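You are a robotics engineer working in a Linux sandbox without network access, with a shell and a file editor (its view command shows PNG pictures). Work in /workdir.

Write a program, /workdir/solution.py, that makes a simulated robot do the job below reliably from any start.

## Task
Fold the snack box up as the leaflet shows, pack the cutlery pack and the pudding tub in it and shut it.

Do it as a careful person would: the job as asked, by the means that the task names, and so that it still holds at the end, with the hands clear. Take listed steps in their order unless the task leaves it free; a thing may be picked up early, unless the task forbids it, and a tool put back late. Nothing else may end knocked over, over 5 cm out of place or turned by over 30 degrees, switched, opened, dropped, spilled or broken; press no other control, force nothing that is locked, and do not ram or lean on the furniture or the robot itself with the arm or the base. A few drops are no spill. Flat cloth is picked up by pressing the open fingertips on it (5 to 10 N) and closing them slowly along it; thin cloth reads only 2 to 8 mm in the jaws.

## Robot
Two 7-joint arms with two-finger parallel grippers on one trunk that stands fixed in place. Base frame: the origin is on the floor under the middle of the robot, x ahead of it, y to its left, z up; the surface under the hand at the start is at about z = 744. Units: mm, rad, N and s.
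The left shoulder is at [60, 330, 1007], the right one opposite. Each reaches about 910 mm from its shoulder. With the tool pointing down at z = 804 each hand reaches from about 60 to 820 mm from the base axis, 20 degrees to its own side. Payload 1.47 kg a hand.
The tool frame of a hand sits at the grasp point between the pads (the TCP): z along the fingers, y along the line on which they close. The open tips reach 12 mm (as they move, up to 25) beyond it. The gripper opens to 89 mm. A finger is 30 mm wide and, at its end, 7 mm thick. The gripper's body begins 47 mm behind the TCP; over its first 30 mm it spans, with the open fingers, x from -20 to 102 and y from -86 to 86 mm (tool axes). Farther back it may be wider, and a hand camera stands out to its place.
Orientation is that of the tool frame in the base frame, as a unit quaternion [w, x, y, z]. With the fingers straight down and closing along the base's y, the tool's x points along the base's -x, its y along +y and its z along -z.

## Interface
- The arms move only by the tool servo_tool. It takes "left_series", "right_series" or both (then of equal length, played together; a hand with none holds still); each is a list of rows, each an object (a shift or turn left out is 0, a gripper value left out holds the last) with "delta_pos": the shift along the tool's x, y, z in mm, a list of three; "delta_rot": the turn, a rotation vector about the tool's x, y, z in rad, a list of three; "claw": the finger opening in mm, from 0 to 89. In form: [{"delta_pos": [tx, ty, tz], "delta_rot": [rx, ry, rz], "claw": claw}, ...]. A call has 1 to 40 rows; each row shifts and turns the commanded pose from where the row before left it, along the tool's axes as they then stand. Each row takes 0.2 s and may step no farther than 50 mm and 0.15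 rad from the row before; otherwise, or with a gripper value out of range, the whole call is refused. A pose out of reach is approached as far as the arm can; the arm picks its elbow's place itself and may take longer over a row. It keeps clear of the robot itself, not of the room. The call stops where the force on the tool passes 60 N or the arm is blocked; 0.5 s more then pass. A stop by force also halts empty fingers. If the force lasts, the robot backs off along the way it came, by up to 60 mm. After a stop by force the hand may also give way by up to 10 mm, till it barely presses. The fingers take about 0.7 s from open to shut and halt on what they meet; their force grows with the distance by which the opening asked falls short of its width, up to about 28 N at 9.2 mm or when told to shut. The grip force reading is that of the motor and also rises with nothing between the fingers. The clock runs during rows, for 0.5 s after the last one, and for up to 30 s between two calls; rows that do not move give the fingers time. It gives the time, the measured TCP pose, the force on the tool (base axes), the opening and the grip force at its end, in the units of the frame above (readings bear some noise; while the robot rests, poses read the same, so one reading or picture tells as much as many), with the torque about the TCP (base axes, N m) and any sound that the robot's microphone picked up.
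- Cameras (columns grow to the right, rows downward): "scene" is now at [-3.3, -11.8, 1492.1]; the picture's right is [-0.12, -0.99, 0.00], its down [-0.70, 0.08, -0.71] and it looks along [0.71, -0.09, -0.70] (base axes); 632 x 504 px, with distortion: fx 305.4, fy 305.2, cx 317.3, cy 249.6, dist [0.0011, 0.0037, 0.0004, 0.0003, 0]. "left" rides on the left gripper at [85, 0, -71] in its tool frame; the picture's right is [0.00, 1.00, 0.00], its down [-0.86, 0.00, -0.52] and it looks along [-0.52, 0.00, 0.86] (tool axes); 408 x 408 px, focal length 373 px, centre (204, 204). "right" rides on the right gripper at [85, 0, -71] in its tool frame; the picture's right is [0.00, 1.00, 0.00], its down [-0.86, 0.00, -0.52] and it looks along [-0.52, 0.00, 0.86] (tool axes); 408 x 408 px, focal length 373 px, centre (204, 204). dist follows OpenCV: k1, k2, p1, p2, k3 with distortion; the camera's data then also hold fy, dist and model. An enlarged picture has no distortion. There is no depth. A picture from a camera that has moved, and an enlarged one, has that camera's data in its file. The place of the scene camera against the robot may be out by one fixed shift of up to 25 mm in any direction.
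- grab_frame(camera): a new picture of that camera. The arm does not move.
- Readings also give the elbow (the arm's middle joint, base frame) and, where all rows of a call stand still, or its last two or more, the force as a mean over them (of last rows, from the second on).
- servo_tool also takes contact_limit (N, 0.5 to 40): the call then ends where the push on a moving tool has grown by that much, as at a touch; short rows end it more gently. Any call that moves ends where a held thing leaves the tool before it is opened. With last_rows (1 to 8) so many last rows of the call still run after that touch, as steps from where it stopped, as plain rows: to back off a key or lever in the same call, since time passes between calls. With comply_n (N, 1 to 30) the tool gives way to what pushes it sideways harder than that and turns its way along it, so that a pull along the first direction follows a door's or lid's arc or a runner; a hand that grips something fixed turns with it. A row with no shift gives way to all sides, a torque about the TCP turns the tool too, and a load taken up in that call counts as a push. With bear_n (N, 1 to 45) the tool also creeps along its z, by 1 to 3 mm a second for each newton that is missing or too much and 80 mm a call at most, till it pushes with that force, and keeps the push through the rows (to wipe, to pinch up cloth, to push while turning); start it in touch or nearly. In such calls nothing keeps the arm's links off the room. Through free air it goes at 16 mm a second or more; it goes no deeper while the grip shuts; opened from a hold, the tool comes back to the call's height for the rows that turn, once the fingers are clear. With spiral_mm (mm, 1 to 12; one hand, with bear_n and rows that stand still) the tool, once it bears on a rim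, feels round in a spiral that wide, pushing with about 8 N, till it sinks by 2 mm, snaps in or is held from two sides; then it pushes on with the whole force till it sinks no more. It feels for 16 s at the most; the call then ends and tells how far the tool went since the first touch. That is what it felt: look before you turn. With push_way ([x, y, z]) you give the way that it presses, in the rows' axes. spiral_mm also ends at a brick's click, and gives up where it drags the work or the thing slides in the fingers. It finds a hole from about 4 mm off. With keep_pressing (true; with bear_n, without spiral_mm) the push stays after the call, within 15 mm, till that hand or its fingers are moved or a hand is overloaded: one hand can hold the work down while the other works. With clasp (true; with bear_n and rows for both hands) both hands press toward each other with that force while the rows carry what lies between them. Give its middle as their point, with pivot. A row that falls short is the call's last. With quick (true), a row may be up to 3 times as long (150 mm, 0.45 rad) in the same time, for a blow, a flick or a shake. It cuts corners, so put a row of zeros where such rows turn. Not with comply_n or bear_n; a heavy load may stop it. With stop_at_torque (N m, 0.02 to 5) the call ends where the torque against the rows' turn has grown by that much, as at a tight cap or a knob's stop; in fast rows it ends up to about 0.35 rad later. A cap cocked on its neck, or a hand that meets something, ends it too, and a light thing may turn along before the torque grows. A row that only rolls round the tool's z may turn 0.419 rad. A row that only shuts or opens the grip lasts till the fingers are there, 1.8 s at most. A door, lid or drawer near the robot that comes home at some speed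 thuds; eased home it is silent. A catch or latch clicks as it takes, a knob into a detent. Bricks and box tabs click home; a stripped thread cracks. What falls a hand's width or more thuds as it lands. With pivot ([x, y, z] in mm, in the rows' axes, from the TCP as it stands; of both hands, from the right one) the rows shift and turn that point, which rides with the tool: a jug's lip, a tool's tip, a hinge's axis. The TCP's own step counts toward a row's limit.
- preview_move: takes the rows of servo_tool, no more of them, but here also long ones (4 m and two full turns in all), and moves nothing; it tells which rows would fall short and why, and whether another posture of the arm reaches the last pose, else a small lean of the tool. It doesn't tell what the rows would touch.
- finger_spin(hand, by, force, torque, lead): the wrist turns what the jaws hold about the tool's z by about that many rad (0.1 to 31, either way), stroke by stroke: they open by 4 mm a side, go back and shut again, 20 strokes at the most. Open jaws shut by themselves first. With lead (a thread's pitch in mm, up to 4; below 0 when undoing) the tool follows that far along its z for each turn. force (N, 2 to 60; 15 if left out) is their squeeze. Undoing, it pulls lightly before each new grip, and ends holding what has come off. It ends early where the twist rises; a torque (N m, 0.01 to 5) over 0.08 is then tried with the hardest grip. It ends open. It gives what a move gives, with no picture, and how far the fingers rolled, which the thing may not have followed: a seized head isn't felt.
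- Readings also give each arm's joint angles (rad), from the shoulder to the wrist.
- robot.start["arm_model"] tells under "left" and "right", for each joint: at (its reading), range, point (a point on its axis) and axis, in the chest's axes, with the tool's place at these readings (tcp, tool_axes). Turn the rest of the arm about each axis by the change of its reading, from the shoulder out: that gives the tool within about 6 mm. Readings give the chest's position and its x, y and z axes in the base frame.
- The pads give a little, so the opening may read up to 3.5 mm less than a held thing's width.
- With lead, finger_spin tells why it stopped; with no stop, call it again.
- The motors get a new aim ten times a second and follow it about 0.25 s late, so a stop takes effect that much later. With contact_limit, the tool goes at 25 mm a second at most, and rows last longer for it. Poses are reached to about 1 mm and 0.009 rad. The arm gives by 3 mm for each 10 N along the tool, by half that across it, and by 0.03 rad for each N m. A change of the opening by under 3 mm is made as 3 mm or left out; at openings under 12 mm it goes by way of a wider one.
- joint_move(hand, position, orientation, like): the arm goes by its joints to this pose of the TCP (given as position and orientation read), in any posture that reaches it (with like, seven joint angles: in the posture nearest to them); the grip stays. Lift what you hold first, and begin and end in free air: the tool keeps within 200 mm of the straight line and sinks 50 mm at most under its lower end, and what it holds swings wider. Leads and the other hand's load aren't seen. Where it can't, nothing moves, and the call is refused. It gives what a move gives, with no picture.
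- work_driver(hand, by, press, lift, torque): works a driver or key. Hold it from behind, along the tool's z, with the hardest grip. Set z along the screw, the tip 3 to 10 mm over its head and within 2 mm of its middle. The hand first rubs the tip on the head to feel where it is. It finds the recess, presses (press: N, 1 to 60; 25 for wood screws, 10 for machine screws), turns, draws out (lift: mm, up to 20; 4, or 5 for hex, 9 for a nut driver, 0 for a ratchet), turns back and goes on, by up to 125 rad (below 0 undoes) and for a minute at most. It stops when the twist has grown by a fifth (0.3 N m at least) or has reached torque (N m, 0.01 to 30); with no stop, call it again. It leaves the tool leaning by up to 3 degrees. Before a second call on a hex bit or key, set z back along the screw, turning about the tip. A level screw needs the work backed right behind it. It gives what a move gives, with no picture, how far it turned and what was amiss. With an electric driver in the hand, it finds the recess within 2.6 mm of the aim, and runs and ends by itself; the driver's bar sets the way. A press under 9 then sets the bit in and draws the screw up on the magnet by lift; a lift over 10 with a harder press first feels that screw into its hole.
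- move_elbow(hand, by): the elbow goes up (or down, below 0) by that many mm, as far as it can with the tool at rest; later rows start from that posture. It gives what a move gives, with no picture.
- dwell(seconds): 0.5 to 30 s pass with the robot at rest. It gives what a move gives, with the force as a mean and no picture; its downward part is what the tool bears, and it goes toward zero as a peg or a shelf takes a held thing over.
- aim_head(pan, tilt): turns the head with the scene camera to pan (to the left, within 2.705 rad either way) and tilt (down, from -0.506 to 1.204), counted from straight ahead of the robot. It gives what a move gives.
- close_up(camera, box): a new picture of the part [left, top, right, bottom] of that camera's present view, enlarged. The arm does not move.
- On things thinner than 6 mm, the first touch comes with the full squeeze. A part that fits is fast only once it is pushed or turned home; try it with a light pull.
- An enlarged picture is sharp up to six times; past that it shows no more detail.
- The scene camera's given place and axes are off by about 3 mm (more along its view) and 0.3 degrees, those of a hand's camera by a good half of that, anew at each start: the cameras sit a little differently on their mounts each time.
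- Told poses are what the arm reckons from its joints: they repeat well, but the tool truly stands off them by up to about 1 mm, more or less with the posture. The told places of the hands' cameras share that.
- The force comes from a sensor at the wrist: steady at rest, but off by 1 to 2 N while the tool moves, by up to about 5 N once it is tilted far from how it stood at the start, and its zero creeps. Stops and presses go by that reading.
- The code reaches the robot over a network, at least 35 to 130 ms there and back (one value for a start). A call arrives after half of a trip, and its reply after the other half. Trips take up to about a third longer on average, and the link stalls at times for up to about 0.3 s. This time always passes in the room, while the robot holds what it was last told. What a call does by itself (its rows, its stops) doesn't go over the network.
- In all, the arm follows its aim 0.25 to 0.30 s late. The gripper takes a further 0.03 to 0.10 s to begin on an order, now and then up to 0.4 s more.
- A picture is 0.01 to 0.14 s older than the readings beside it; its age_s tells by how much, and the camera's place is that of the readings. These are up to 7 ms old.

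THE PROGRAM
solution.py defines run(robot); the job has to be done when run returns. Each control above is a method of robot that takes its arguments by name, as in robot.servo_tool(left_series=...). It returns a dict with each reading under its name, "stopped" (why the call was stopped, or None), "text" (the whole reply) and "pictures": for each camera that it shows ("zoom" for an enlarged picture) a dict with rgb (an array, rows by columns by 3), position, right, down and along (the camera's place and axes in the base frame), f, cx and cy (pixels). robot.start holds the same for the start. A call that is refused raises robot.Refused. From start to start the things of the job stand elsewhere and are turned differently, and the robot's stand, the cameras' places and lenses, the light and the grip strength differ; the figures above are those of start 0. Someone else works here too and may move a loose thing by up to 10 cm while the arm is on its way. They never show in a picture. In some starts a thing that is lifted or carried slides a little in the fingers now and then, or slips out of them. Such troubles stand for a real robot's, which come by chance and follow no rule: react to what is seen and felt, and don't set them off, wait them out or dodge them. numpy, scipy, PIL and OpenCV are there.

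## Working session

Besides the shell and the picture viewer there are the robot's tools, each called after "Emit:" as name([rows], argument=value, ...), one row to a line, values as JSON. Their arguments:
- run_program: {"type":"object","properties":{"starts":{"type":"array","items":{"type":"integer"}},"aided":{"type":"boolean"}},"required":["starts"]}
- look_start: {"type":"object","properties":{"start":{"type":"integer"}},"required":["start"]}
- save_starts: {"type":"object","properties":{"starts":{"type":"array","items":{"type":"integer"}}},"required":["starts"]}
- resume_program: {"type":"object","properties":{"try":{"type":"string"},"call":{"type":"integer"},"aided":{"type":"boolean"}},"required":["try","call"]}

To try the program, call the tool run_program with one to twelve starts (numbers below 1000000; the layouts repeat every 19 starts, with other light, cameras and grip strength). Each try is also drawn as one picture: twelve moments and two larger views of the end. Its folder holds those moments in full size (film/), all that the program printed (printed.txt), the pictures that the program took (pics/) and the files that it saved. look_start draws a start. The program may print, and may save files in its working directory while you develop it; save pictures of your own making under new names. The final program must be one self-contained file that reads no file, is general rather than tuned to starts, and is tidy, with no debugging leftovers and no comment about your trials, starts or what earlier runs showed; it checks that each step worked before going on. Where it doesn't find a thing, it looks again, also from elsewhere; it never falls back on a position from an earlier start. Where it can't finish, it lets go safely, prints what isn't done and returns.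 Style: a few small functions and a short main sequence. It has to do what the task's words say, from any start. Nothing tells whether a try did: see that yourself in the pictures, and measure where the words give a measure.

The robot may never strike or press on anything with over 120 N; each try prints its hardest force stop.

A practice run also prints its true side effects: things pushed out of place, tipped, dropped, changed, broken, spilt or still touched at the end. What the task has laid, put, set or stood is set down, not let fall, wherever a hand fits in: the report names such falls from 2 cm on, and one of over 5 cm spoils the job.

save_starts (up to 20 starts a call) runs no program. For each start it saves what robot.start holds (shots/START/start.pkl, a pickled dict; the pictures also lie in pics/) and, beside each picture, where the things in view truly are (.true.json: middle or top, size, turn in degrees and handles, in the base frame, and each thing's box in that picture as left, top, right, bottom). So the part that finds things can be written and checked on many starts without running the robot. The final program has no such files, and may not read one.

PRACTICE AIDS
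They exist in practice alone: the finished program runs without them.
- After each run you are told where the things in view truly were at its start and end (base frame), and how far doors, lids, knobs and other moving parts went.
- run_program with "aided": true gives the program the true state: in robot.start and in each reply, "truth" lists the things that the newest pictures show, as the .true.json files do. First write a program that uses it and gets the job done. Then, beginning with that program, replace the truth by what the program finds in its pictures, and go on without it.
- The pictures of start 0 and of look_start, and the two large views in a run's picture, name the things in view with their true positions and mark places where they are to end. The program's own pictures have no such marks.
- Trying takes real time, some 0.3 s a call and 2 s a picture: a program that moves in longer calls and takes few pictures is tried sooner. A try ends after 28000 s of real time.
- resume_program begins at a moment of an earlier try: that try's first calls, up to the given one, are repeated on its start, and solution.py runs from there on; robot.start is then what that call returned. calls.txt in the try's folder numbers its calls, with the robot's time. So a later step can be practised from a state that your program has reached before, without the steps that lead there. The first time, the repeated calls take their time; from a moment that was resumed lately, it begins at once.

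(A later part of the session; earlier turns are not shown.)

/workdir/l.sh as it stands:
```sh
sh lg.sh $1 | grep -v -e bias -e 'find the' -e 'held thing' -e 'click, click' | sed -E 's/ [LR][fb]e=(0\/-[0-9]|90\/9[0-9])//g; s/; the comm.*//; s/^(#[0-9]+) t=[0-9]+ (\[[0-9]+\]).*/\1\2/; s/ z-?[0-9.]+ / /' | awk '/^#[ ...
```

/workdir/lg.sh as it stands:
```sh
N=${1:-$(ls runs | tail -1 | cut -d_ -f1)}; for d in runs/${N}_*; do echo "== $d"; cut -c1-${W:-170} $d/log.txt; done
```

Emit:
run_program(starts=[6,7,9,11,3,15], aided=true)

```text
start 6: the program ran to its end; ended at 280 s after 149 calls; force stops 0; side effects: none; picture: runs/071_start6/film.png
truly, at the start (base frame, mm): snack box middle [428.0, -80.0, 743.0], turned -77.0 degrees; cutlery pack middle [473.0, 196.0, 760.0], turned 89.0 degrees; snack box inside top [432.0, -79.0, 744.0], turned -77.0 degrees; pudding tub middle [396.0, 310.0, 768.0], turned 1.0 degrees; snack box right outer wall middle [457.0, -209.0, 743.0], turned to 0.0 degrees (shut 90.0, open 0.0); snack box back wall middle [516.0, -61.0, 743.0], turned to 0.0 degrees (shut 90.0, open 0.0); snack box front wall middle [341.0, -100.0, 743.0], turned to -0.0 degrees (shut 90.0, open 0.0); snack box right back ear middle [541.0, -182.0, 743.0], turned to 0.0 degrees (shut 90.0, open 0.0); snack box right wall top middle [465.0, -242.0, 743.0], turned to -0.0 degrees (shut 90.0, open 0.0); snack box right front ear middle [370.0, -221.0, 743.0], turned to -0.0 degrees (shut 90.0, open 0.0); white kitchen board middle [432.0, 230.0, 747.0], turned 1.0 degrees; snack box right inner wall middle [472.0, -274.0, 743.0], turned to -0.0 degrees (shut 90.0, open 0.0); snack box left inner wall middle [385.0, 113.0, 743.0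], turned to -0.0 degrees (shut 90.0, open 0.0); snack box lid middle [602.0, -41.0, 743.0], turned to -0.0 degrees (shut 90.0, open 0.0); snack box left outer wall middle [399.0, 48.0, 743.0], turned to 0.0 degrees (shut 90.0, open 0.0); snack box left wall top middle [392.0, 81.0, 743.0], turned to -0.0 degrees (shut 90.0, open 0.0)
truly, at the end (base frame, mm): snack box middle [307.0, -80.0, 743.0], turned -99.0 degrees; cutlery pack middle [446.0, 177.0, 760.0], turned 81.0 degrees; snack box inside top [311.0, -81.0, 744.0], turned -99.0 degrees; pudding tub middle [387.0, 300.0, 768.0], turned -7.0 degrees; snack box left front ear middle [240.0, 57.0, 743.0], turned to 0.0 degrees (shut 90.0, open 0.0); snack box left wall top middle [333.0, 83.0, 743.0], turned to 0.0 degrees (shut 90.0, open 0.0); snack box left inner wall middle [338.0, 116.0, 743.0], turned to -0.0 degrees (shut 90.0, open 0.0); snack box left outer wall middle [328.0, 50.0, 743.0], turned to -0.0 degrees (shut 90.0, open 0.0); snack box front wall middle [219.0, -66.0, 743.0], turned to -0.0 degrees (shut 90.0, open 0.0); snack box left back ear middle [413.0, 29.0, 743.0], turned to 0.0 degrees (shut 90.0, open 0.0); white kitchen board middle [411.0, 216.0, 747.0], turned -7.0 degrees; snack box back wall middle [395.0, -94.0, 743.0], turned to 0.0 degrees (shut 90.0, open 0.0); snack box right inner wall middle [276.0, -276.0, 743.0], turned to 0.0 degrees (shut 90.0, open 0.0); snack box left lid wing middle [502.0, 6.0, 743.0], turned to 0.0 degrees (shut 90.0, open 0.0); snack box right wall top middle [281.0, -243.0, 743.0], turned to 0.0 degrees (shut 90.0, open 0.0); snack box right back ear middle [374.0, -217.0, 743.0], turned to -0.0 degrees (shut 90.0, open 0.0)
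truly, parts that move: snack box right outer wall turns from 90 (shut) to 0 (open) degrees: 0 at the start, 0 to 0.1 on the way, 0 at the end; snack box back wall turns from 90 (shut) to 0 (open) degrees: 0 at the start, 0 to 0 on the way, 0 at the end; snack box front wall turns from 90 (shut) to 0 (open) degrees: -0 at the start, -0 to -0 on the way, -0 at the end; snack box right back ear turns from 90 (shut) to 0 (open) degrees: 0 at the start, 0 to 0 on the way, -0 at the end; snack box right wall top turns from 90 (shut) to 0 (open) degrees: -0 at the start, -0 to -0 on the way, 0 at the end; snack box right front ear turns from 90 (shut) to 0 (open) degrees: -0 at the start, -0 to -0 on the way, 0 at the end; snack box right inner wall turns from 90 (shut) to 0 (open) degrees: -0 at the start, -0 to -0 on the way, 0 at the end; snack box left inner wall turns from 90 (shut) to 0 (open) degrees: -0 at the start, -0 to -0 on the way, -0 at the end
Trying to slide the blank to the table's edge: the blank does not follow the fingers.
Trying to slide the blank to the table's edge: stopped in row 1 (left hand): the arm was blocked (forearm on something outside); the commanded pose is now the measured one.
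Trying to slide the blank to the table's edge: stopped in row 1 (left hand): the arm was blocked (forearm on something outside); the commanded pose is now the measured one.

start 7: the program ran to its end; ended at 424 s after 191 calls; force stops 0; side effects: none; picture: runs/071_start7/film.png
truly, at the start (base frame, mm): snack box middle [558.0, -281.0, 737.0], turned -85.0 degrees; cutlery pack middle [785.0, -23.0, 753.0], turned 151.0 degrees; snack box inside top [562.0, -280.0, 738.0], turned -85.0 degrees; pudding tub middle [649.0, -35.0, 763.0], turned 62.0 degrees; snack box left inner wall middle [540.0, -83.0, 737.0], turned to 0.0 degrees (shut 90.0, open 0.0); snack box left wall top middle [543.0, -116.0, 737.0], turned to 0.0 degrees (shut 90.0, open 0.0); snack box left front ear middle [459.0, -165.0, 737.0], turned to -0.0 degrees (shut 90.0, open 0.0); snack box left outer wall middle [546.0, -149.0, 737.0], turned to -0.1 degrees (shut 90.0, open 0.0); snack box front wall middle [469.0, -289.0, 737.0], turned to -0.0 degrees (shut 90.0, open 0.0); snack box right front ear middle [481.0, -413.0, 737.0], turned to 0.0 degrees (shut 90.0, open 0.0); snack box left back ear middle [634.0, -149.0, 737.0], turned to -0.0 degrees (shut 90.0, open 0.0); snack box right outer wall middle [570.0, -412.0, 737.0], turned to 0.0 degrees (shut 90.0, open 0.0); snack box right wall top middle [573.0, -445.0, 737.0], turned to -0.0 degrees (shut 90.0, open 0.0); white kitchen board middle [735.0, -42.0, 741.0], turned 62.0 degrees; snack box right inner wall middle [576.0, -478.0, 737.0], turned to -0.0 degrees (shut 90.0, open 0.0); snack box right back ear middle [657.0, -397.0, 737.0], turned to -0.0 degrees (shut 90.0, open 0.0)
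truly, at the end (base frame, mm): snack box middle [480.0, -339.0, 742.0], turned -94.0 degrees; cutlery pack middle [754.0, -120.0, 753.0], turned 136.0 degrees; snack box inside top [484.0, -339.0, 742.0], turned -94.0 degrees; pudding tub middle [619.0, -100.0, 763.0], turned 48.0 degrees; snack box right inner wall middle [465.0, -536.0, 742.0], turned to 0.0 degrees (shut 90.0, open 0.0); snack box left inner wall middle [494.0, -141.0, 742.0], turned to 0.1 degrees (shut 90.0, open 0.0); snack box left front ear middle [421.0, -210.0, 775.0], turned to -7.7 degrees (shut 90.0, open 0.0); snack box right front ear middle [402.0, -458.0, 775.0], turned to -7.7 degrees (shut 90.0, open 0.0); snack box left wall top middle [492.0, -174.0, 742.0], turned to -0.2 degrees (shut 90.0, open 0.0); snack box right wall top middle [467.0, -504.0, 742.0], turned to 0.2 degrees (shut 90.0, open 0.0); snack box left outer wall middle [489.0, -207.0, 742.0], turned to 0.1 degrees (shut 90.0, open 0.0); snack box right outer wall middle [470.0, -470.0, 742.0], turned to 0.2 degrees (shut 90.0, open 0.0); snack box right back ear middle [558.0, -469.0, 738.0], turned to 0.1 degrees (shut 90.0, open 0.0); snack box left back ear middle [576.0, -221.0, 737.0], turned to -0.0 degrees (shut 90.0, open 0.0); white kitchen board middle [702.0, -126.0, 741.0], turned 48.0 degrees; snack box front wall middle [415.0, -334.0, 777.0], turned to 72.5 degrees (shut 90.0, open 0.0)
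truly, parts that move: snack box left inner wall turns from 90 (shut) to 0 (open) degrees: 0 at the start, -0.3 to 1.2 on the way, 0.1 at the end; snack box left wall top turns from 90 (shut) to 0 (open) degrees: 0 at the start, -0.7 to 1.2 on the way, -0.2 at the end; snack box left front ear turns from 90 (shut) to 0 (open) degrees: -0 at the start, -19.6 to -0 on the way, -7.7 at the end; snack box left outer wall turns from 90 (shut) to 0 (open) degrees: -0.1 at the start, -0.6 to 0.6 on the way, 0.1 at the end; snack box front wall turns from 90 (shut) to 0 (open) degrees: -0 at the start, -0 to 146.3 on the way, 72.5 at the end; snack box right front ear turns from 90 (shut) to 0 (open) degrees: 0 at the start, -19.6 to 0 on the way, -7.7 at the end; snack box left back ear turns from 90 (shut) to 0 (open) degrees: -0 at the start, -0.8 to 1.3 on the way, -0 at the end; snack box right outer wall turns from 90 (shut) to 0 (open) degrees: 0 at the start, 0 to 0.3 on the way, 0.2 at the end
Trying to raise the back wall: the back wall does not stand.
Trying to raise the back wall: the back wall does not stand.
Trying to raise the back wall: the back wall does not stand.

start 9: the program ran to its end; ended at 485 s after 286 calls; force stops 0; side effects: none; picture: runs/071_start9/film.png
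truly, at the start (base frame, mm): snack box middle [439.0, -170.0, 742.0], turned -31.0 degrees; cutlery pack middle [537.0, 278.0, 758.0], turned 154.0 degrees; snack box inside top [441.0, -166.0, 743.0], turned -31.0 degrees; pudding tub middle [401.0, 256.0, 767.0], turned 66.0 degrees; snack box right outer wall middle [553.0, -237.0, 742.0], turned to -0.0 degrees (shut 90.0, open 0.0); snack box right wall top middle [581.0, -254.0, 742.0], turned to -0.0 degrees (shut 90.0, open 0.0); snack box right front ear middle [501.0, -309.0, 742.0], turned to -0.0 degrees (shut 90.0, open 0.0); snack box right back ear middle [591.0, -158.0, 742.0], turned to 0.0 degrees (shut 90.0, open 0.0); snack box right inner wall middle [609.0, -271.0, 742.0], turned to 0.0 degrees (shut 90.0, open 0.0); snack box front wall middle [393.0, -247.0, 742.0], turned to 0.0 degrees (shut 90.0, open 0.0); white kitchen board middle [489.0, 255.0, 745.0], turned 66.0 degrees; snack box back wall middle [485.0, -93.0, 742.0], turned to -0.0 degrees (shut 90.0, open 0.0); snack box right lid wing middle [630.0, -75.0, 742.0], turned to 0.0 degrees (shut 90.0, open 0.0); snack box lid middle [530.0, -17.0, 742.0], turned to 0.0 degrees (shut 90.0, open 0.0); snack box left outer wall middle [326.0, -102.0, 742.0], turned to -0.0 degrees (shut 90.0, open 0.0); snack box left front ear middle [287.0, -182.0, 742.0], turned to -0.0 degrees (shut 90.0, open 0.0)
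truly, at the end (base frame, mm): snack box middle [339.0, -191.0, 742.0], turned -83.0 degrees; cutlery pack middle [537.0, 278.0, 758.0], turned 154.0 degrees; snack box inside top [343.0, -190.0, 743.0], turned -83.0 degrees; pudding tub middle [401.0, 256.0, 767.0], turned 66.0 degrees; snack box right inner wall middle [365.0, -387.0, 742.0], turned to 0.0 degrees (shut 90.0, open 0.0); snack box left inner wall middle [314.0, 6.0, 742.0], turned to -0.0 degrees (shut 90.0, open 0.0); snack box right wall top middle [360.0, -355.0, 742.0], turned to 0.0 degrees (shut 90.0, open 0.0); snack box left wall top middle [318.0, -27.0, 742.0], turned to -0.0 degrees (shut 90.0, open 0.0); snack box right outer wall middle [356.0, -322.0, 742.0], turned to -0.0 degrees (shut 90.0, open 0.0); snack box left outer wall middle [323.0, -60.0, 742.0], turned to 0.0 degrees (shut 90.0, open 0.0); snack box right front ear middle [268.0, -325.0, 742.0], turned to 0.0 degrees (shut 90.0, open 0.0); snack box left front ear middle [236.0, -79.0, 742.0], turned to 0.0 degrees (shut 90.0, open 0.0); snack box right back ear middle [442.0, -303.0, 742.0], turned to 0.0 degrees (shut 90.0, open 0.0); snack box left back ear middle [411.0, -56.0, 742.0], turned to -0.0 degrees (shut 90.0, open 0.0); white kitchen board middle [489.0, 255.0, 745.0], turned 66.0 degrees; snack box right lid wing middle [532.0, -283.0, 742.0], turned to 0.0 degrees (shut 90.0, open 0.0)
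truly, parts that move: snack box right outer wall turns from 90 (shut) to 0 (open) degrees: -0 at the start, -0 to -0 on the way, -0 at the end; snack box right wall top turns from 90 (shut) to 0 (open) degrees: -0 at the start, -0 to -0 on the way, 0 at the end; snack box right front ear turns from 90 (shut) to 0 (open) degrees: -0 at the start, -0 to -0 on the way, 0 at the end; snack box right back ear turns from 90 (shut) to 0 (open) degrees: 0 at the start, 0 to 0 on the way, 0 at the end; snack box right inner wall turns from 90 (shut) to 0 (open) degrees: 0 at the start, 0 to 0 on the way, 0 at the end; snack box front wall turns from 90 (shut) to 0 (open) degrees: 0 at the start, 0 to 0 on the way, 0 at the end; snack box back wall turns from 90 (shut) to 0 (open) degrees: -0 at the start, -0 to -0 on the way, -0 at the end; snack box right lid wing turns from 90 (shut) to 0 (open) degrees: 0 at the start, 0 to 0 on the way, 0 at the end
Trying to slide the blank to the table's edge: the blank does not follow the fingers.
Trying to slide the blank to the table's edge: the blank does not follow the fingers.
Trying to slide the blank to the table's edge: the blank does not follow the fingers.

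start 11: the program ran to its end; ended at 503 s after 317 calls; force stops 0; side effects: none; picture: runs/071_start11/film.png
truly, at the start (base frame, mm): snack box middle [315.0, -558.0, 750.0], turned -83.0 degrees; cutlery pack middle [599.0, -169.0, 765.0], turned 78.0 degrees; pudding tub middle [544.0, -43.0, 775.0], turned -10.0 degrees; white kitchen board middle [565.0, -128.0, 753.0], turned -10.0 degrees; snack box right front ear middle [243.0, -692.0, 750.0], turned to -0.0 degrees (shut 90.0, open 0.0); snack box front wall middle [226.0, -569.0, 750.0], turned to 0.0 degrees (shut 90.0, open 0.0); snack box right outer wall middle [332.0, -689.0, 750.0], turned to -0.0 degrees (shut 90.0, open 0.0); snack box right wall top middle [336.0, -722.0, 750.0], turned to -0.0 degrees (shut 90.0, open 0.0); snack box right inner wall middle [340.0, -754.0, 750.0], turned to 0.0 degrees (shut 90.0, open 0.0); snack box left inner wall middle [290.0, -361.0, 750.0], turned to 0.0 degrees (shut 90.0, open 0.0); snack box left lid wing middle [478.0, -420.0, 750.0], turned to 0.0 degrees (shut 90.0, open 0.0); snack box right back ear middle [418.0, -670.0, 750.0], turned to 0.0 degrees (shut 90.0, open 0.0); snack box left back ear middle [386.0, -423.0, 750.0], turned to 0.0 degrees (shut 90.0, open 0.0); snack box left wall top middle [294.0, -394.0, 750.0], turned to 0.0 degrees (shut 90.0, open 0.0)
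truly, at the end (base frame, mm): snack box middle [299.0, -370.0, 750.0], turned -109.0 degrees; cutlery pack middle [600.0, -165.0, 765.0], turned 78.0 degrees; snack box inside top [303.0, -371.0, 751.0], turned -109.0 degrees; pudding tub middle [546.0, -39.0, 775.0], turned -10.0 degrees; snack box right inner wall middle [236.0, -557.0, 750.0], turned to 0.0 degrees (shut 90.0, open 0.0); snack box left inner wall middle [362.0, -182.0, 750.0], turned to -0.0 degrees (shut 90.0, open 0.0); snack box right wall top middle [246.0, -526.0, 750.0], turned to 0.0 degrees (shut 90.0, open 0.0); snack box left wall top middle [352.0, -213.0, 750.0], turned to -0.0 degrees (shut 90.0, open 0.0); snack box right outer wall middle [257.0, -495.0, 750.0], turned to 0.0 degrees (shut 90.0, open 0.0); snack box left outer wall middle [341.0, -245.0, 750.0], turned to 0.0 degrees (shut 90.0, open 0.0); snack box right front ear middle [176.0, -459.0, 750.0], turned to 0.0 degrees (shut 90.0, open 0.0); snack box left front ear middle [256.0, -224.0, 750.0], turned to 0.0 degrees (shut 90.0, open 0.0); white kitchen board middle [567.0, -124.0, 753.0], turned -10.0 degrees; snack box right back ear middle [343.0, -516.0, 750.0], turned to -0.0 degrees (shut 90.0, open 0.0); snack box left back ear middle [422.0, -280.0, 750.0], turned to -0.0 degrees (shut 90.0, open 0.0); snack box left lid wing middle [506.0, -317.0, 750.0], turned to 0.0 degrees (shut 90.0, open 0.0)
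truly, parts that move: snack box right front ear turns from 90 (shut) to 0 (open) degrees: -0 at the start, -0 to -0 on the way, 0 at the end; snack box front wall turns from 90 (shut) to 0 (open) degrees: 0 at the start, 0 to 0 on the way, 0 at the end; snack box right outer wall turns from 90 (shut) to 0 (open) degrees: -0 at the start, -0 to -0 on the way, 0 at the end; snack box right wall top turns from 90 (shut) to 0 (open) degrees: -0 at the start, -0 to -0 on the way, 0 at the end; snack box right inner wall turns from 90 (shut) to 0 (open) degrees: 0 at the start, 0 to 0 on the way, 0 at the end; snack box left inner wall turns from 90 (shut) to 0 (open) degrees: 0 at the start, 0 to 0 on the way, -0 at the end; snack box left lid wing turns from 90 (shut) to 0 (open) degrees: 0 at the start, 0 to 0 on the way, 0 at the end; snack box right back ear turns from 90 (shut) to 0 (open) degrees: 0 at the start, 0 to 0 on the way, -0 at the end
Trying to slide the blank to the table's edge: the blank does not follow the fingers.
Trying to slide the blank to the table's edge: the blank does not follow the fingers.
Trying to slide the blank to the table's edge: the blank does not follow the fingers.

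start 3: the program ran to its end; ended at 954 s after 429 calls; force stops 0; side effects: none; picture: runs/071_start3/film.png
truly, at the start (base frame, mm): snack box middle [547.0, -224.0, 734.0], turned -104.0 degrees; cutlery pack middle [583.0, 107.0, 750.0], turned -34.0 degrees; snack box inside top [551.0, -225.0, 735.0], turned -104.0 degrees; pudding tub middle [720.0, 110.0, 759.0], turned -122.0 degrees; snack box right front ear middle [432.0, -324.0, 734.0], turned to -0.0 degrees (shut 90.0, open 0.0); snack box front wall middle [461.0, -203.0, 734.0], turned to 0.0 degrees (shut 90.0, open 0.0); snack box right outer wall middle [516.0, -352.0, 734.0], turned to -0.0 degrees (shut 90.0, open 0.0); snack box right wall top middle [508.0, -385.0, 734.0], turned to -0.0 degrees (shut 90.0, open 0.0); snack box right inner wall middle [500.0, -416.0, 734.0], turned to 0.0 degrees (shut 90.0, open 0.0); white kitchen board middle [634.0, 123.0, 737.0], turned -122.0 degrees; snack box left front ear middle [492.0, -82.0, 734.0], turned to -0.0 degrees (shut 90.0, open 0.0); snack box right back ear middle [603.0, -366.0, 734.0], turned to 0.0 degrees (shut 90.0, open 0.0); snack box left inner wall middle [595.0, -32.0, 734.0], turned to 0.0 degrees (shut 90.0, open 0.0); snack box back wall middle [634.0, -245.0, 734.0], turned to -0.0 degrees (shut 90.0, open 0.0); snack box left wall top middle [587.0, -64.0, 734.0], turned to 0.0 degrees (shut 90.0, open 0.0); snack box left outer wall middle [579.0, -96.0, 734.0], turned to -0.0 degrees (shut 90.0, open 0.0)
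truly, at the end (base frame, mm): snack box middle [475.0, -244.0, 734.0], turned -106.0 degrees; cutlery pack middle [514.0, -248.0, 744.0], turned -105.0 degrees; snack box inside top [478.0, -246.0, 735.0], turned -106.0 degrees; pudding tub middle [485.0, -180.0, 753.0], turned -122.0 degrees; snack box left lid wing middle [503.0, -158.0, 827.0], turned to 93.4 degrees (shut 90.0, open 0.0); white kitchen board middle [634.0, 123.0, 737.0], turned -122.0 degrees; snack box right lid wing middle [452.0, -332.0, 827.0], turned to 95.0 degrees (shut 90.0, open 0.0); snack box left wall top middle [502.0, -150.0, 796.0], turned to 91.7 degrees (shut 90.0, open 0.0); snack box right wall top middle [447.0, -339.0, 797.0], turned to 88.4 degrees (shut 90.0, open 0.0); snack box left outer wall middle [503.0, -147.0, 766.0], turned to 89.6 degrees (shut 90.0, open 0.0); snack box left inner wall middle [502.0, -152.0, 766.0], turned to 88.7 degrees (shut 90.0, open 0.0); snack box right outer wall middle [446.0, -341.0, 766.0], turned to 89.6 degrees (shut 90.0, open 0.0); snack box right inner wall middle [448.0, -336.0, 766.0], turned to 90.9 degrees (shut 90.0, open 0.0); snack box tuck flap middle [435.0, -233.0, 878.0], turned to 65.8 degrees (shut 90.0, open 0.0); snack box lid middle [496.0, -251.0, 841.0], turned to 39.4 degrees (shut 90.0, open 0.0); snack box front wall middle [418.0, -228.0, 765.0], turned to 89.7 degrees (shut 90.0, open 0.0)
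truly, parts that move: snack box right front ear turns from 90 (shut) to 0 (open) degrees: -0 at the start, -12.9 to 161.8 on the way, 89.5 at the end; snack box front wall turns from 90 (shut) to 0 (open) degrees: 0 at the start, 0 to 144.2 on the way, 89.7 at the end; snack box right outer wall turns from 90 (shut) to 0 (open) degrees: -0 at the start, -0 to 90.7 on the way, 89.6 at the end; snack box right wall top turns from 90 (shut) to 0 (open) degrees: -0 at the start, -0 to 100.8 on the way, 88.4 at the end; snack box right inner wall turns from 90 (shut) to 0 (open) degrees: 0 at the start, 0 to 105 on the way, 90.9 at the end; snack box left front ear turns from 90 (shut) to 0 (open) degrees: -0 at the start, -12.9 to 161.6 on the way, 89.5 at the end; snack box right back ear turns from 90 (shut) to 0 (open) degrees: 0 at the start, -21.1 to 156.1 on the way, 89.5 at the end; snack box left inner wall turns from 90 (shut) to 0 (open) degrees: 0 at the start, -0.2 to 105.8 on the way, 88.7 at the end
Trying to lock the left wall: the tabs did not click.
Trying to shut the lid: the right hand fell short.
Trying to shut the lid: the lid is caught.
Trying to shut the lid: the lid is caught.

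start 15: the program ran to its end; ended at 687 s after 296 calls; force stops 0; side effects: none; picture: runs/071_start15/film.png
truly, at the start (base frame, mm): snack box middle [568.0, -64.0, 751.0], turned -82.0 degrees; cutlery pack middle [631.0, 383.0, 766.0], turned -27.0 degrees; snack box inside top [572.0, -63.0, 752.0], turned -82.0 degrees; pudding tub middle [767.0, 402.0, 776.0], turned -115.0 degrees; snack box front wall middle [479.0, -76.0, 751.0], turned to 0.0 degrees (shut 90.0, open 0.0); snack box left front ear middle [464.0, 48.0, 751.0], turned to -0.0 degrees (shut 90.0, open 0.0); white kitchen board middle [679.0, 405.0, 754.0], turned -115.0 degrees; snack box right front ear middle [497.0, -199.0, 751.0], turned to -0.0 degrees (shut 90.0, open 0.0); snack box left outer wall middle [550.0, 67.0, 751.0], turned to -0.0 degrees (shut 90.0, open 0.0); snack box left wall top middle [545.0, 100.0, 751.0], turned to 0.0 degrees (shut 90.0, open 0.0); snack box left inner wall middle [541.0, 133.0, 751.0], turned to 0.0 degrees (shut 90.0, open 0.0); snack box right outer wall middle [586.0, -194.0, 751.0], turned to 0.0 degrees (shut 90.0, open 0.0); snack box back wall middle [656.0, -51.0, 751.0], turned to -0.0 degrees (shut 90.0, open 0.0); snack box right wall top middle [590.0, -227.0, 751.0], turned to 0.0 degrees (shut 90.0, open 0.0); snack box left back ear middle [638.0, 72.0, 751.0], turned to 0.0 degrees (shut 90.0, open 0.0); snack box right inner wall middle [595.0, -260.0, 751.0], turned to 0.0 degrees (shut 90.0, open 0.0)
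truly, at the end (base frame, mm): snack box middle [565.0, -36.0, 751.0], turned -101.0 degrees; cutlery pack middle [631.0, 383.0, 766.0], turned -27.0 degrees; snack box inside top [569.0, -37.0, 752.0], turned -101.0 degrees; pudding tub middle [767.0, 402.0, 776.0], turned -115.0 degrees; snack box left inner wall middle [598.0, 133.0, 817.0], turned to 1.2 degrees (shut 90.0, open 0.0); snack box right wall top middle [536.0, -182.0, 793.0], turned to 36.1 degrees (shut 90.0, open 0.0); snack box left wall top middle [594.0, 110.0, 794.0], turned to 1.2 degrees (shut 90.0, open 0.0); snack box right inner wall middle [541.0, -158.0, 812.0], turned to 69.7 degrees (shut 90.0, open 0.0); snack box right lid wing middle [629.0, -166.0, 868.0], turned to 11.5 degrees (shut 90.0, open 0.0); snack box left lid wing middle [678.0, 60.0, 867.0], turned to 0.4 degrees (shut 90.0, open 0.0); snack box right outer wall middle [541.0, -158.0, 771.0], turned to 39.7 degrees (shut 90.0, open 0.0); snack box left outer wall middle [589.0, 86.0, 772.0], turned to 42.3 degrees (shut 90.0, open 0.0); snack box right front ear middle [513.0, -123.0, 782.0], turned to 95.5 degrees (shut 90.0, open 0.0); snack box left front ear middle [550.0, 65.0, 782.0], turned to 96.2 degrees (shut 90.0, open 0.0); white kitchen board middle [679.0, 405.0, 754.0], turned -115.0 degrees; snack box left back ear middle [626.0, 54.0, 786.0], turned to 86.9 degrees (shut 90.0, open 0.0)
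truly, parts that move: snack box front wall turns from 90 (shut) to 0 (open) degrees: 0 at the start, 0 to 144.8 on the way, 86.5 at the end; snack box left front ear turns from 90 (shut) to 0 (open) degrees: -0 at the start, -13.9 to 161.7 on the way, 96.2 at the end; snack box right front ear turns from 90 (shut) to 0 (open) degrees: -0 at the start, -13.9 to 158.4 on the way, 95.5 at the end; snack box left outer wall turns from 90 (shut) to 0 (open) degrees: -0 at the start, -0 to 79.8 on the way, 42.3 at the end; snack box left wall top turns from 90 (shut) to 0 (open) degrees: 0 at the start, -0.5 to 6.3 on the way, 1.2 at the end; snack box left inner wall turns from 90 (shut) to 0 (open) degrees: 0 at the start, -0.5 to 5.8 on the way, 1.2 at the end; snack box right outer wall turns from 90 (shut) to 0 (open) degrees: 0 at the start, 0 to 90.7 on the way, 39.7 at the end; snack box back wall turns from 90 (shut) to 0 (open) degrees: -0 at the start, -0 to 92.3 on the way, 73.2 at the end
Trying to lock the right wall: the tabs did not click.
Trying to lock the right wall: the inner wall is caught.
Trying to lock the right wall: the tabs did not click.
```

```bash
cd /workdir; sh l.sh
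```

```text
== runs/071_start11
  box 316 -557 -82.8 err 0.5 0.8 -0.2 z-0.3
#18[2]  box 316 -557 -82.8 err 0.5 0.8 -0.2 z-0.3
  route to [ 322. -370. -115.] 54 [70. 70.] 0
  box 299 -366 -107.5 err 1.0 1.3 -0.1 z-0.3
  route to [ 322. -370. -115.] 10 [70. 70.] 0
  box 300 -369 -108.9 err 1.3 0.9 -0.4 z-0.3
  route to [ 322. -370. -115.] 9 [70. 70.] 0
  box 300 -368 -108.8 err 1.1 1.1 -0.3 z-0.3
  route to [ 322. -370. -115.] 9 [70. 70.] 0
  box 300 -368 -108.9 err 0.8 1.4 -0.4 z-0.3
  route to [ 322. -370. -115.] 9 [70. 70.] 0
  box 300 -368 -109.0 err 1.1 1.4 -0.5 z-0.3
!! the blank does not follow the fingers.
  box 300 -368 -109.0 err 1.0 1.4 -0.5 z-0.3
  box 300 -368 -108.9 err 1.1 1.4 -0.4 z-0.3
  route to [ 322. -370. -115.] 9 [70. 70.] 0
  box 300 -368 -108.9 err 1.1 1.4 -0.4 z-0.3
  route to [ 322. -370. -115.] 9 [70. 70.] 0
  box 300 -368 -108.9 err 1.1 1.4 -0.4 z-0.3
  route to [ 322. -370. -115.] 9 [70. 70.] 0
  box 300 -368 -108.9 err 1.1 1.4 -0.4 z-0.3
  route to [ 322. -370. -115.] 9 [70. 70.] 0
  box 300 -368 -108.8 err 1.3 1.1 -0.3 z-0.3
  route to [ 322. -370. -115.] 9 [70. 70.] 0
  box 300 -369 -108.8 err 1.3 0.9 -0.3 z-0.3
!! the blank does not follow the fingers.
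  box 300 -369 -108.8 err 1.5 0.9 -0.3 z-0.3
  box 300 -369 -108.8 err 0.8 0.9 -0.3 z-0.3
  route to [ 322. -370. -115.] 9 [70. 70.] 0
  box 300 -368 -108.8 err 1.3 1.1 -0.3 z-0.3
  route to [ 322. -370. -115.] 9 [70. 70.] 0
  box 300 -368 -108.9 err 1.1 1.4 -0.4 z-0.3
  route to [ 322. -370. -115.] 9 [70. 70.] 0
  box 300 -369 -108.8 err 1.3 0.9 -0.3 z-0.3
  route to [ 322. -370. -115.] 9 [70. 70.] 0
  box 300 -368 -108.9 err 0.8 1.4 -0.4 z-0.3
  route to [ 322. -370. -115.] 9 [70. 70.] 0
  box 300 -368 -108.9 err 1.1 1.4 -0.4 z-0.3
!! the blank does not follow the fingers.
  box 300 -368 -108.9 err 1.2 1.4 -0.4 z-0.3
GAVE UP
== runs/071_start15
  box 568 -64 -82.3 err -0.2 0.1 -0.3 z-0.1
#18[2]  box 568 -64 -82.3 err -0.2 0.1 -0.3 z-0.1
  route to [ 550. -160.  -80.] 26 [70. 70.] 0
  box 552 -156 -80.0 err 1.2 0.6 0.1 z-0.1
  box 550 -157 -79.8 err -0.1 -0.4 0.2 z-0.1
#53[3]  box 554 -156 -81.5 err 0.0 -0.2 0.2 front=58/86
#68[4]  box 554 -156 -81.5 err -0.1 -0.4 0.1 z-0.1
  route to [586. -40. -95.] 33 [ 70. -70.] 0
  box 585 -40 -94.8 err -0.4 -0.2 0.0 z-0.1
  box 586 -40 -95.0 err 0.2 -0.4 -0.2 z-0.1
#93[5]  box 586 -40 -95.0 err 0.2 -0.4 -0.2 z-0.1
  box 586 -39 -95.8 err -8.1 0.6 -0.1 front=84/72
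#112[6]  box 567 -35 -101.0 err 0.2 0.1 -0.2 back=88
#129[7]  box 568 -37 -101.0 err -0.5 -0.9 0.4 back=67 Lo=45/43 Lbe=86
#152[8]  box 568 -35 -101.0 err -0.5 0.9 -0.1 back=68 Ro=44/43 Rbe=100 Lo=45/43
#175[9]!! the tabs did not click.
  box 566 -36 -100.9 err -0.5 -0.6 0.0 back=85 Ro=74/51 Rt=0/35 Ri=0/64 Lo=44/42
!! the inner wall is caught.
  box 565 -36 -101.0 err -1.3 0.4 -0.5 back=87 Ro=71/40 Rt=0/36 Ri=0/64 Rbe=90/84 Rw=0/12 Lo=44/42
!! the tabs did not click.
GAVE UP
== runs/071_start3
  box 548 -224 -103.6 err 1.0 -0.2 0.4 z-0.3
#18[2]  box 548 -224 -103.6 err 1.0 0.0 0.4 z-0.3
  route to [ 460. -175. -100.] 27 [70. 70.] 0
  box 460 -178 -100.4 err 0.1 -0.3 0.1 z-1.3
  box 459 -177 -100.5 err -0.1 0.0 0.1 z-1.3
#50[3]  box 462 -176 -102.5 err 0.2 0.7 0.1 front=66/86
#65[4]  box 462 -176 -102.5 err 0.2 0.7 0.1 z-0.3
  route to [ 508. -205. -100.] 15 [ 70. -70.] 0
  box 508 -206 -99.9 err 0.5 0.4 -0.1 z-1.3
  box 508 -206 -99.9 err 0.5 0.2 -0.2 z-1.3
#90[5]  box 508 -206 -99.9 err -0.0 0.2 -0.2 z-1.3
  box 510 -205 -100.3 err -9.0 2.1 0.0 front=84/71
#108[6]  box 496 -203 -103.8 err 0.4 -0.6 -0.0 back=90
#125[7]  box 497 -203 -103.5 err 0.3 -0.6 0.6 back=70 Lo=45/44 Lbe=91
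#148[8]  box 499 -203 -103.1 err 0.3 -1.2 0.4 back=69 Ro=44/43 Rbe=92 Lo=44/43
#171[9]  box 504 -205 -102.0 err 3.6 -2.2 1.2 Lo=43/43
#205[10]!! the tabs did not click.
  box 509 -204 -101.6 err 4.9 -1.2 0.4 Lo=90/90 Lt=0/75 Li=0/101
  box 511 -205 -101.3 err 1.9 -0.3 0.2 z-0.3
#274[11]  in box None [-320.   10.   17.] 67
  box 512 -205 -101.4 err 1.6 -0.3 0.1 z-0.3
  in box [  1. -13.] [  0. -12.  11.] -1
#297[12]  box 518 -206 -101.1 err 1.5 -0.2 0.0 z-0.3
  in box [ 2. 30.] [ 1. 30. 11.] 0
#305[13]  in box None [-349.  137.   26.] -21
  box 518 -206 -101.1 err 1.5 -0.2 0.0 z-0.3
  in box [ 1. -9.] [ 1. -7. 20.] -14
#328[14]  box 520 -206 -100.8 err 1.6 -0.2 0.1 flap=48
#345[15]  box 521 -206 -100.8 err 1.3 -0.2 -0.2 flap=47 Rw=96/95
#359[16]  box 522 -206 -100.8 err 1.0 -0.2 -0.2 flap=47 Rw=96/95 Lw=100/96
#373[17]!! the right hand fell short.
  box 458 -238 -114.9 err -10.7 4.4 -0.9 lid=0/18 flap=87/66 Rw=92/95 Lw=94/96
!! the lid is caught.
  box 466 -242 -111.9 err -1.8 0.8 0.5 flap=49 Rw=104/95 Lw=106/92
!! the lid is caught.
GAVE UP
== runs/071_start6
  box 428 -80 -77.2 err 0.3 -0.0 0.1 z0.1
#18[2]  box 428 -80 -77.2 err 0.1 -0.0 0.1 z0.1
  route to [ 352. -100.  -85.] 22 [ 70. -70.] 7
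  box 360 -92 -87.7 err -0.1 -0.1 0.3 z0.1
  route to [ 352. -100.  -85.] 5 [70. 70.] 0
  box 306 -83 -99.2 err -0.5 -0.1 -0.0 z0.1
  route to [ 352. -100.  -85.] 20 [70. 70.] 0
  box 306 -82 -99.1 err -0.5 0.1 0.1 z0.1
  route to [ 352. -100.  -85.] 19 [70. 70.] 0
  box 306 -83 -99.1 err -0.7 -0.1 0.3 z0.1
  route to [ 352. -100.  -85.] 19 [70. 70.] 0
  box 307 -83 -98.9 err -0.3 0.2 0.1 z0.1
!! the blank does not follow the fingers.
  box 306 -83 -98.9 err -0.5 -0.3 0.3 z0.1
  box 306 -83 -99.0 err -0.6 -0.1 -0.0 z0.1
  route to [ 352. -115.  -85.] 20 [ 70. -70.] 5
  stop#123 drag+8 stopped in row 1 (left hand): the arm was blocked (forearm on something outside)
!! stopped in row 1 (left hand): the arm was blocked 
  stop#127 attempt+10 stopped in row 2 (left hand): the arm was blocked (forearm on something outside)
  stop#130 attempt+10 stopped in row 3 (left hand): the arm was blocked
  box 306 -80 -99.0 err -0.5 0.1 0.2 z0.1
  box 306 -80 -99.0 err -0.5 0.1 0.2 z0.1
  route to [ 352. -115.  -85.] 20 [ 70. -70.] 4
  stop#142 drag+8 stopped in row 1 (left hand): the arm was blocked (forearm on something outside)
!! stopped in row 1 (left hand): the arm was blocked 
  stop#146 attempt+10 stopped in row 3 (left hand): the arm was blocked (forearm on something outside)
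  stop#149 attempt+10 stopped in row 3 (left hand): the arm was blocked
  box 306 -80 -99.0 err -0.6 -0.6 -0.0 z0.1
GAVE UP
== runs/071_start7
  box 557 -280 -84.7 err -1.2 1.4 0.3 z-0.3
#18[2]  box 556 -279 -84.8 err -1.5 1.6 0.2 z-0.3
  route to [ 466. -220.  -95.] 30 [70. 70.] 21
  box 463 -240 -95.3 err -2.1 1.2 0.1 z-0.3
  box 462 -241 -95.2 err -2.8 0.9 0.2 z-0.3
#52[3]  box 462 -240 -95.6 err -3.6 1.2 0.0 front=61/87
#67[4]  box 463 -240 -95.6 err -3.2 1.1 0.1 z-0.3
  route to [ 478. -340.  -95.] 27 [70. 70.] 15
  box 475 -338 -94.2 err -3.1 1.4 0.0 z-0.3
  box 476 -338 -94.1 err -2.0 1.1 0.2 z-0.3
#92[5]  box 476 -338 -94.1 err -2.2 0.8 0.2 z-0.3
  box 478 -338 -94.1 err -10.5 1.3 0.1 front=84/72
#111[6]  box 480 -338 -93.8 err 0.8 0.1 0.5 front=84/72 back=0
!! the back wall does not stand.
  box 480 -338 -93.9 err 1.0 0.1 0.4 front=84/72 back=0
  box 480 -338 -93.9 err 1.0 0.1 0.4 front=84/72 back=0
!! the back wall does not stand.
  box 480 -338 -93.9 err 1.0 0.1 0.4 front=84/72 back=0
  box 480 -338 -93.9 err 0.8 0.1 0.4 front=84/72 back=0
!! the back wall does not stand.
GAVE UP
== runs/071_start9
  box 438 -169 -30.6 err -1.2 0.2 0.0 z0.2
#18[2]  box 439 -170 -30.6 err -0.7 -0.1 0.0 z0.2
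  route to [ 346. -190.  -85.] 49 [70. 70.] 0
  box 336 -196 -81.8 err -0.5 -0.5 0.2 z0.2
  route to [ 346. -190.  -85.] 5 [70. 70.] 0
  box 337 -190 -81.2 err -0.0 -0.3 0.3 z0.2
  route to [ 346. -190.  -85.] 5 [70. 70.] 0
  box 339 -192 -82.4 err -0.0 -0.6 0.5 z0.2
  route to [ 346. -190.  -85.] 4 [70. 70.] 0
  box 339 -191 -82.6 err -0.5 -0.3 0.3 z0.2
  route to [ 346. -190.  -85.] 4 [70. 70.] 0
  box 339 -191 -82.6 err -0.5 -0.3 0.3 z0.2
!! the blank does not follow the fingers.
  stop#109 attempt+10 stopped (left hand): the arm was blocked (forearm on something outside)
  box 339 -191 -82.5 err -0.1 0.2 0.4 z0.2
  box 339 -191 -82.5 err -0.0 -0.3 0.4 z0.2
  route to [ 346. -190.  -85.] 4 [70. 70.] 0
  box 339 -192 -82.4 err -0.0 -0.6 0.5 z0.2
  route to [ 346. -190.  -85.] 4 [70. 70.] 0
  box 339 -191 -82.6 err -0.5 -0.3 0.3 z0.2
  route to [ 346. -190.  -85.] 4 [70. 70.] 0
  box 339 -192 -82.4 err -0.0 -0.6 0.5 z0.2
  route to [ 346. -190.  -85.] 4 [70. 70.] 0
  box 339 -192 -82.4 err -0.0 -0.6 0.5 z0.2
  route to [ 346. -190.  -85.] 4 [70. 70.] 0
  box 339 -191 -82.6 err -0.5 -0.3 0.3 z0.2
!! the blank does not follow the fingers.
  stop#198 attempt+10 stopped (left hand): the arm was blocked (forearm on something outside)
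  box 339 -191 -82.5 err -0.1 0.2 0.4 z0.2
  box 339 -191 -82.5 err -0.3 -0.3 0.4 z0.2
  route to [ 346. -190.  -85.] 4 [70. 70.] 0
  box 339 -192 -82.4 err -0.0 -0.6 0.5 z0.2
  route to [ 346. -190.  -85.] 4 [70. 70.] 0
  box 339 -192 -82.4 err -0.0 -0.6 0.5 z0.2
  route to [ 346. -190.  -85.] 4 [70. 70.] 0
  box 339 -191 -82.6 err -0.5 -0.3 0.3 z0.2
  route to [ 346. -190.  -85.] 4 [70. 70.] 0
  box 339 -191 -82.6 err -0.5 -0.3 0.3 z0.2
  route to [ 346. -190.  -85.] 4 [70. 70.] 0
  box 339 -191 -82.6 err -0.5 -0.3 0.3 z0.2
!! the blank does not follow the fingers.
  stop#286 attempt+10 stopped (left hand): the arm was blocked (forearm on something outside)
  box 339 -191 -82.6 err -0.6 -0.2 0.3 z0.2
GAVE UP
```

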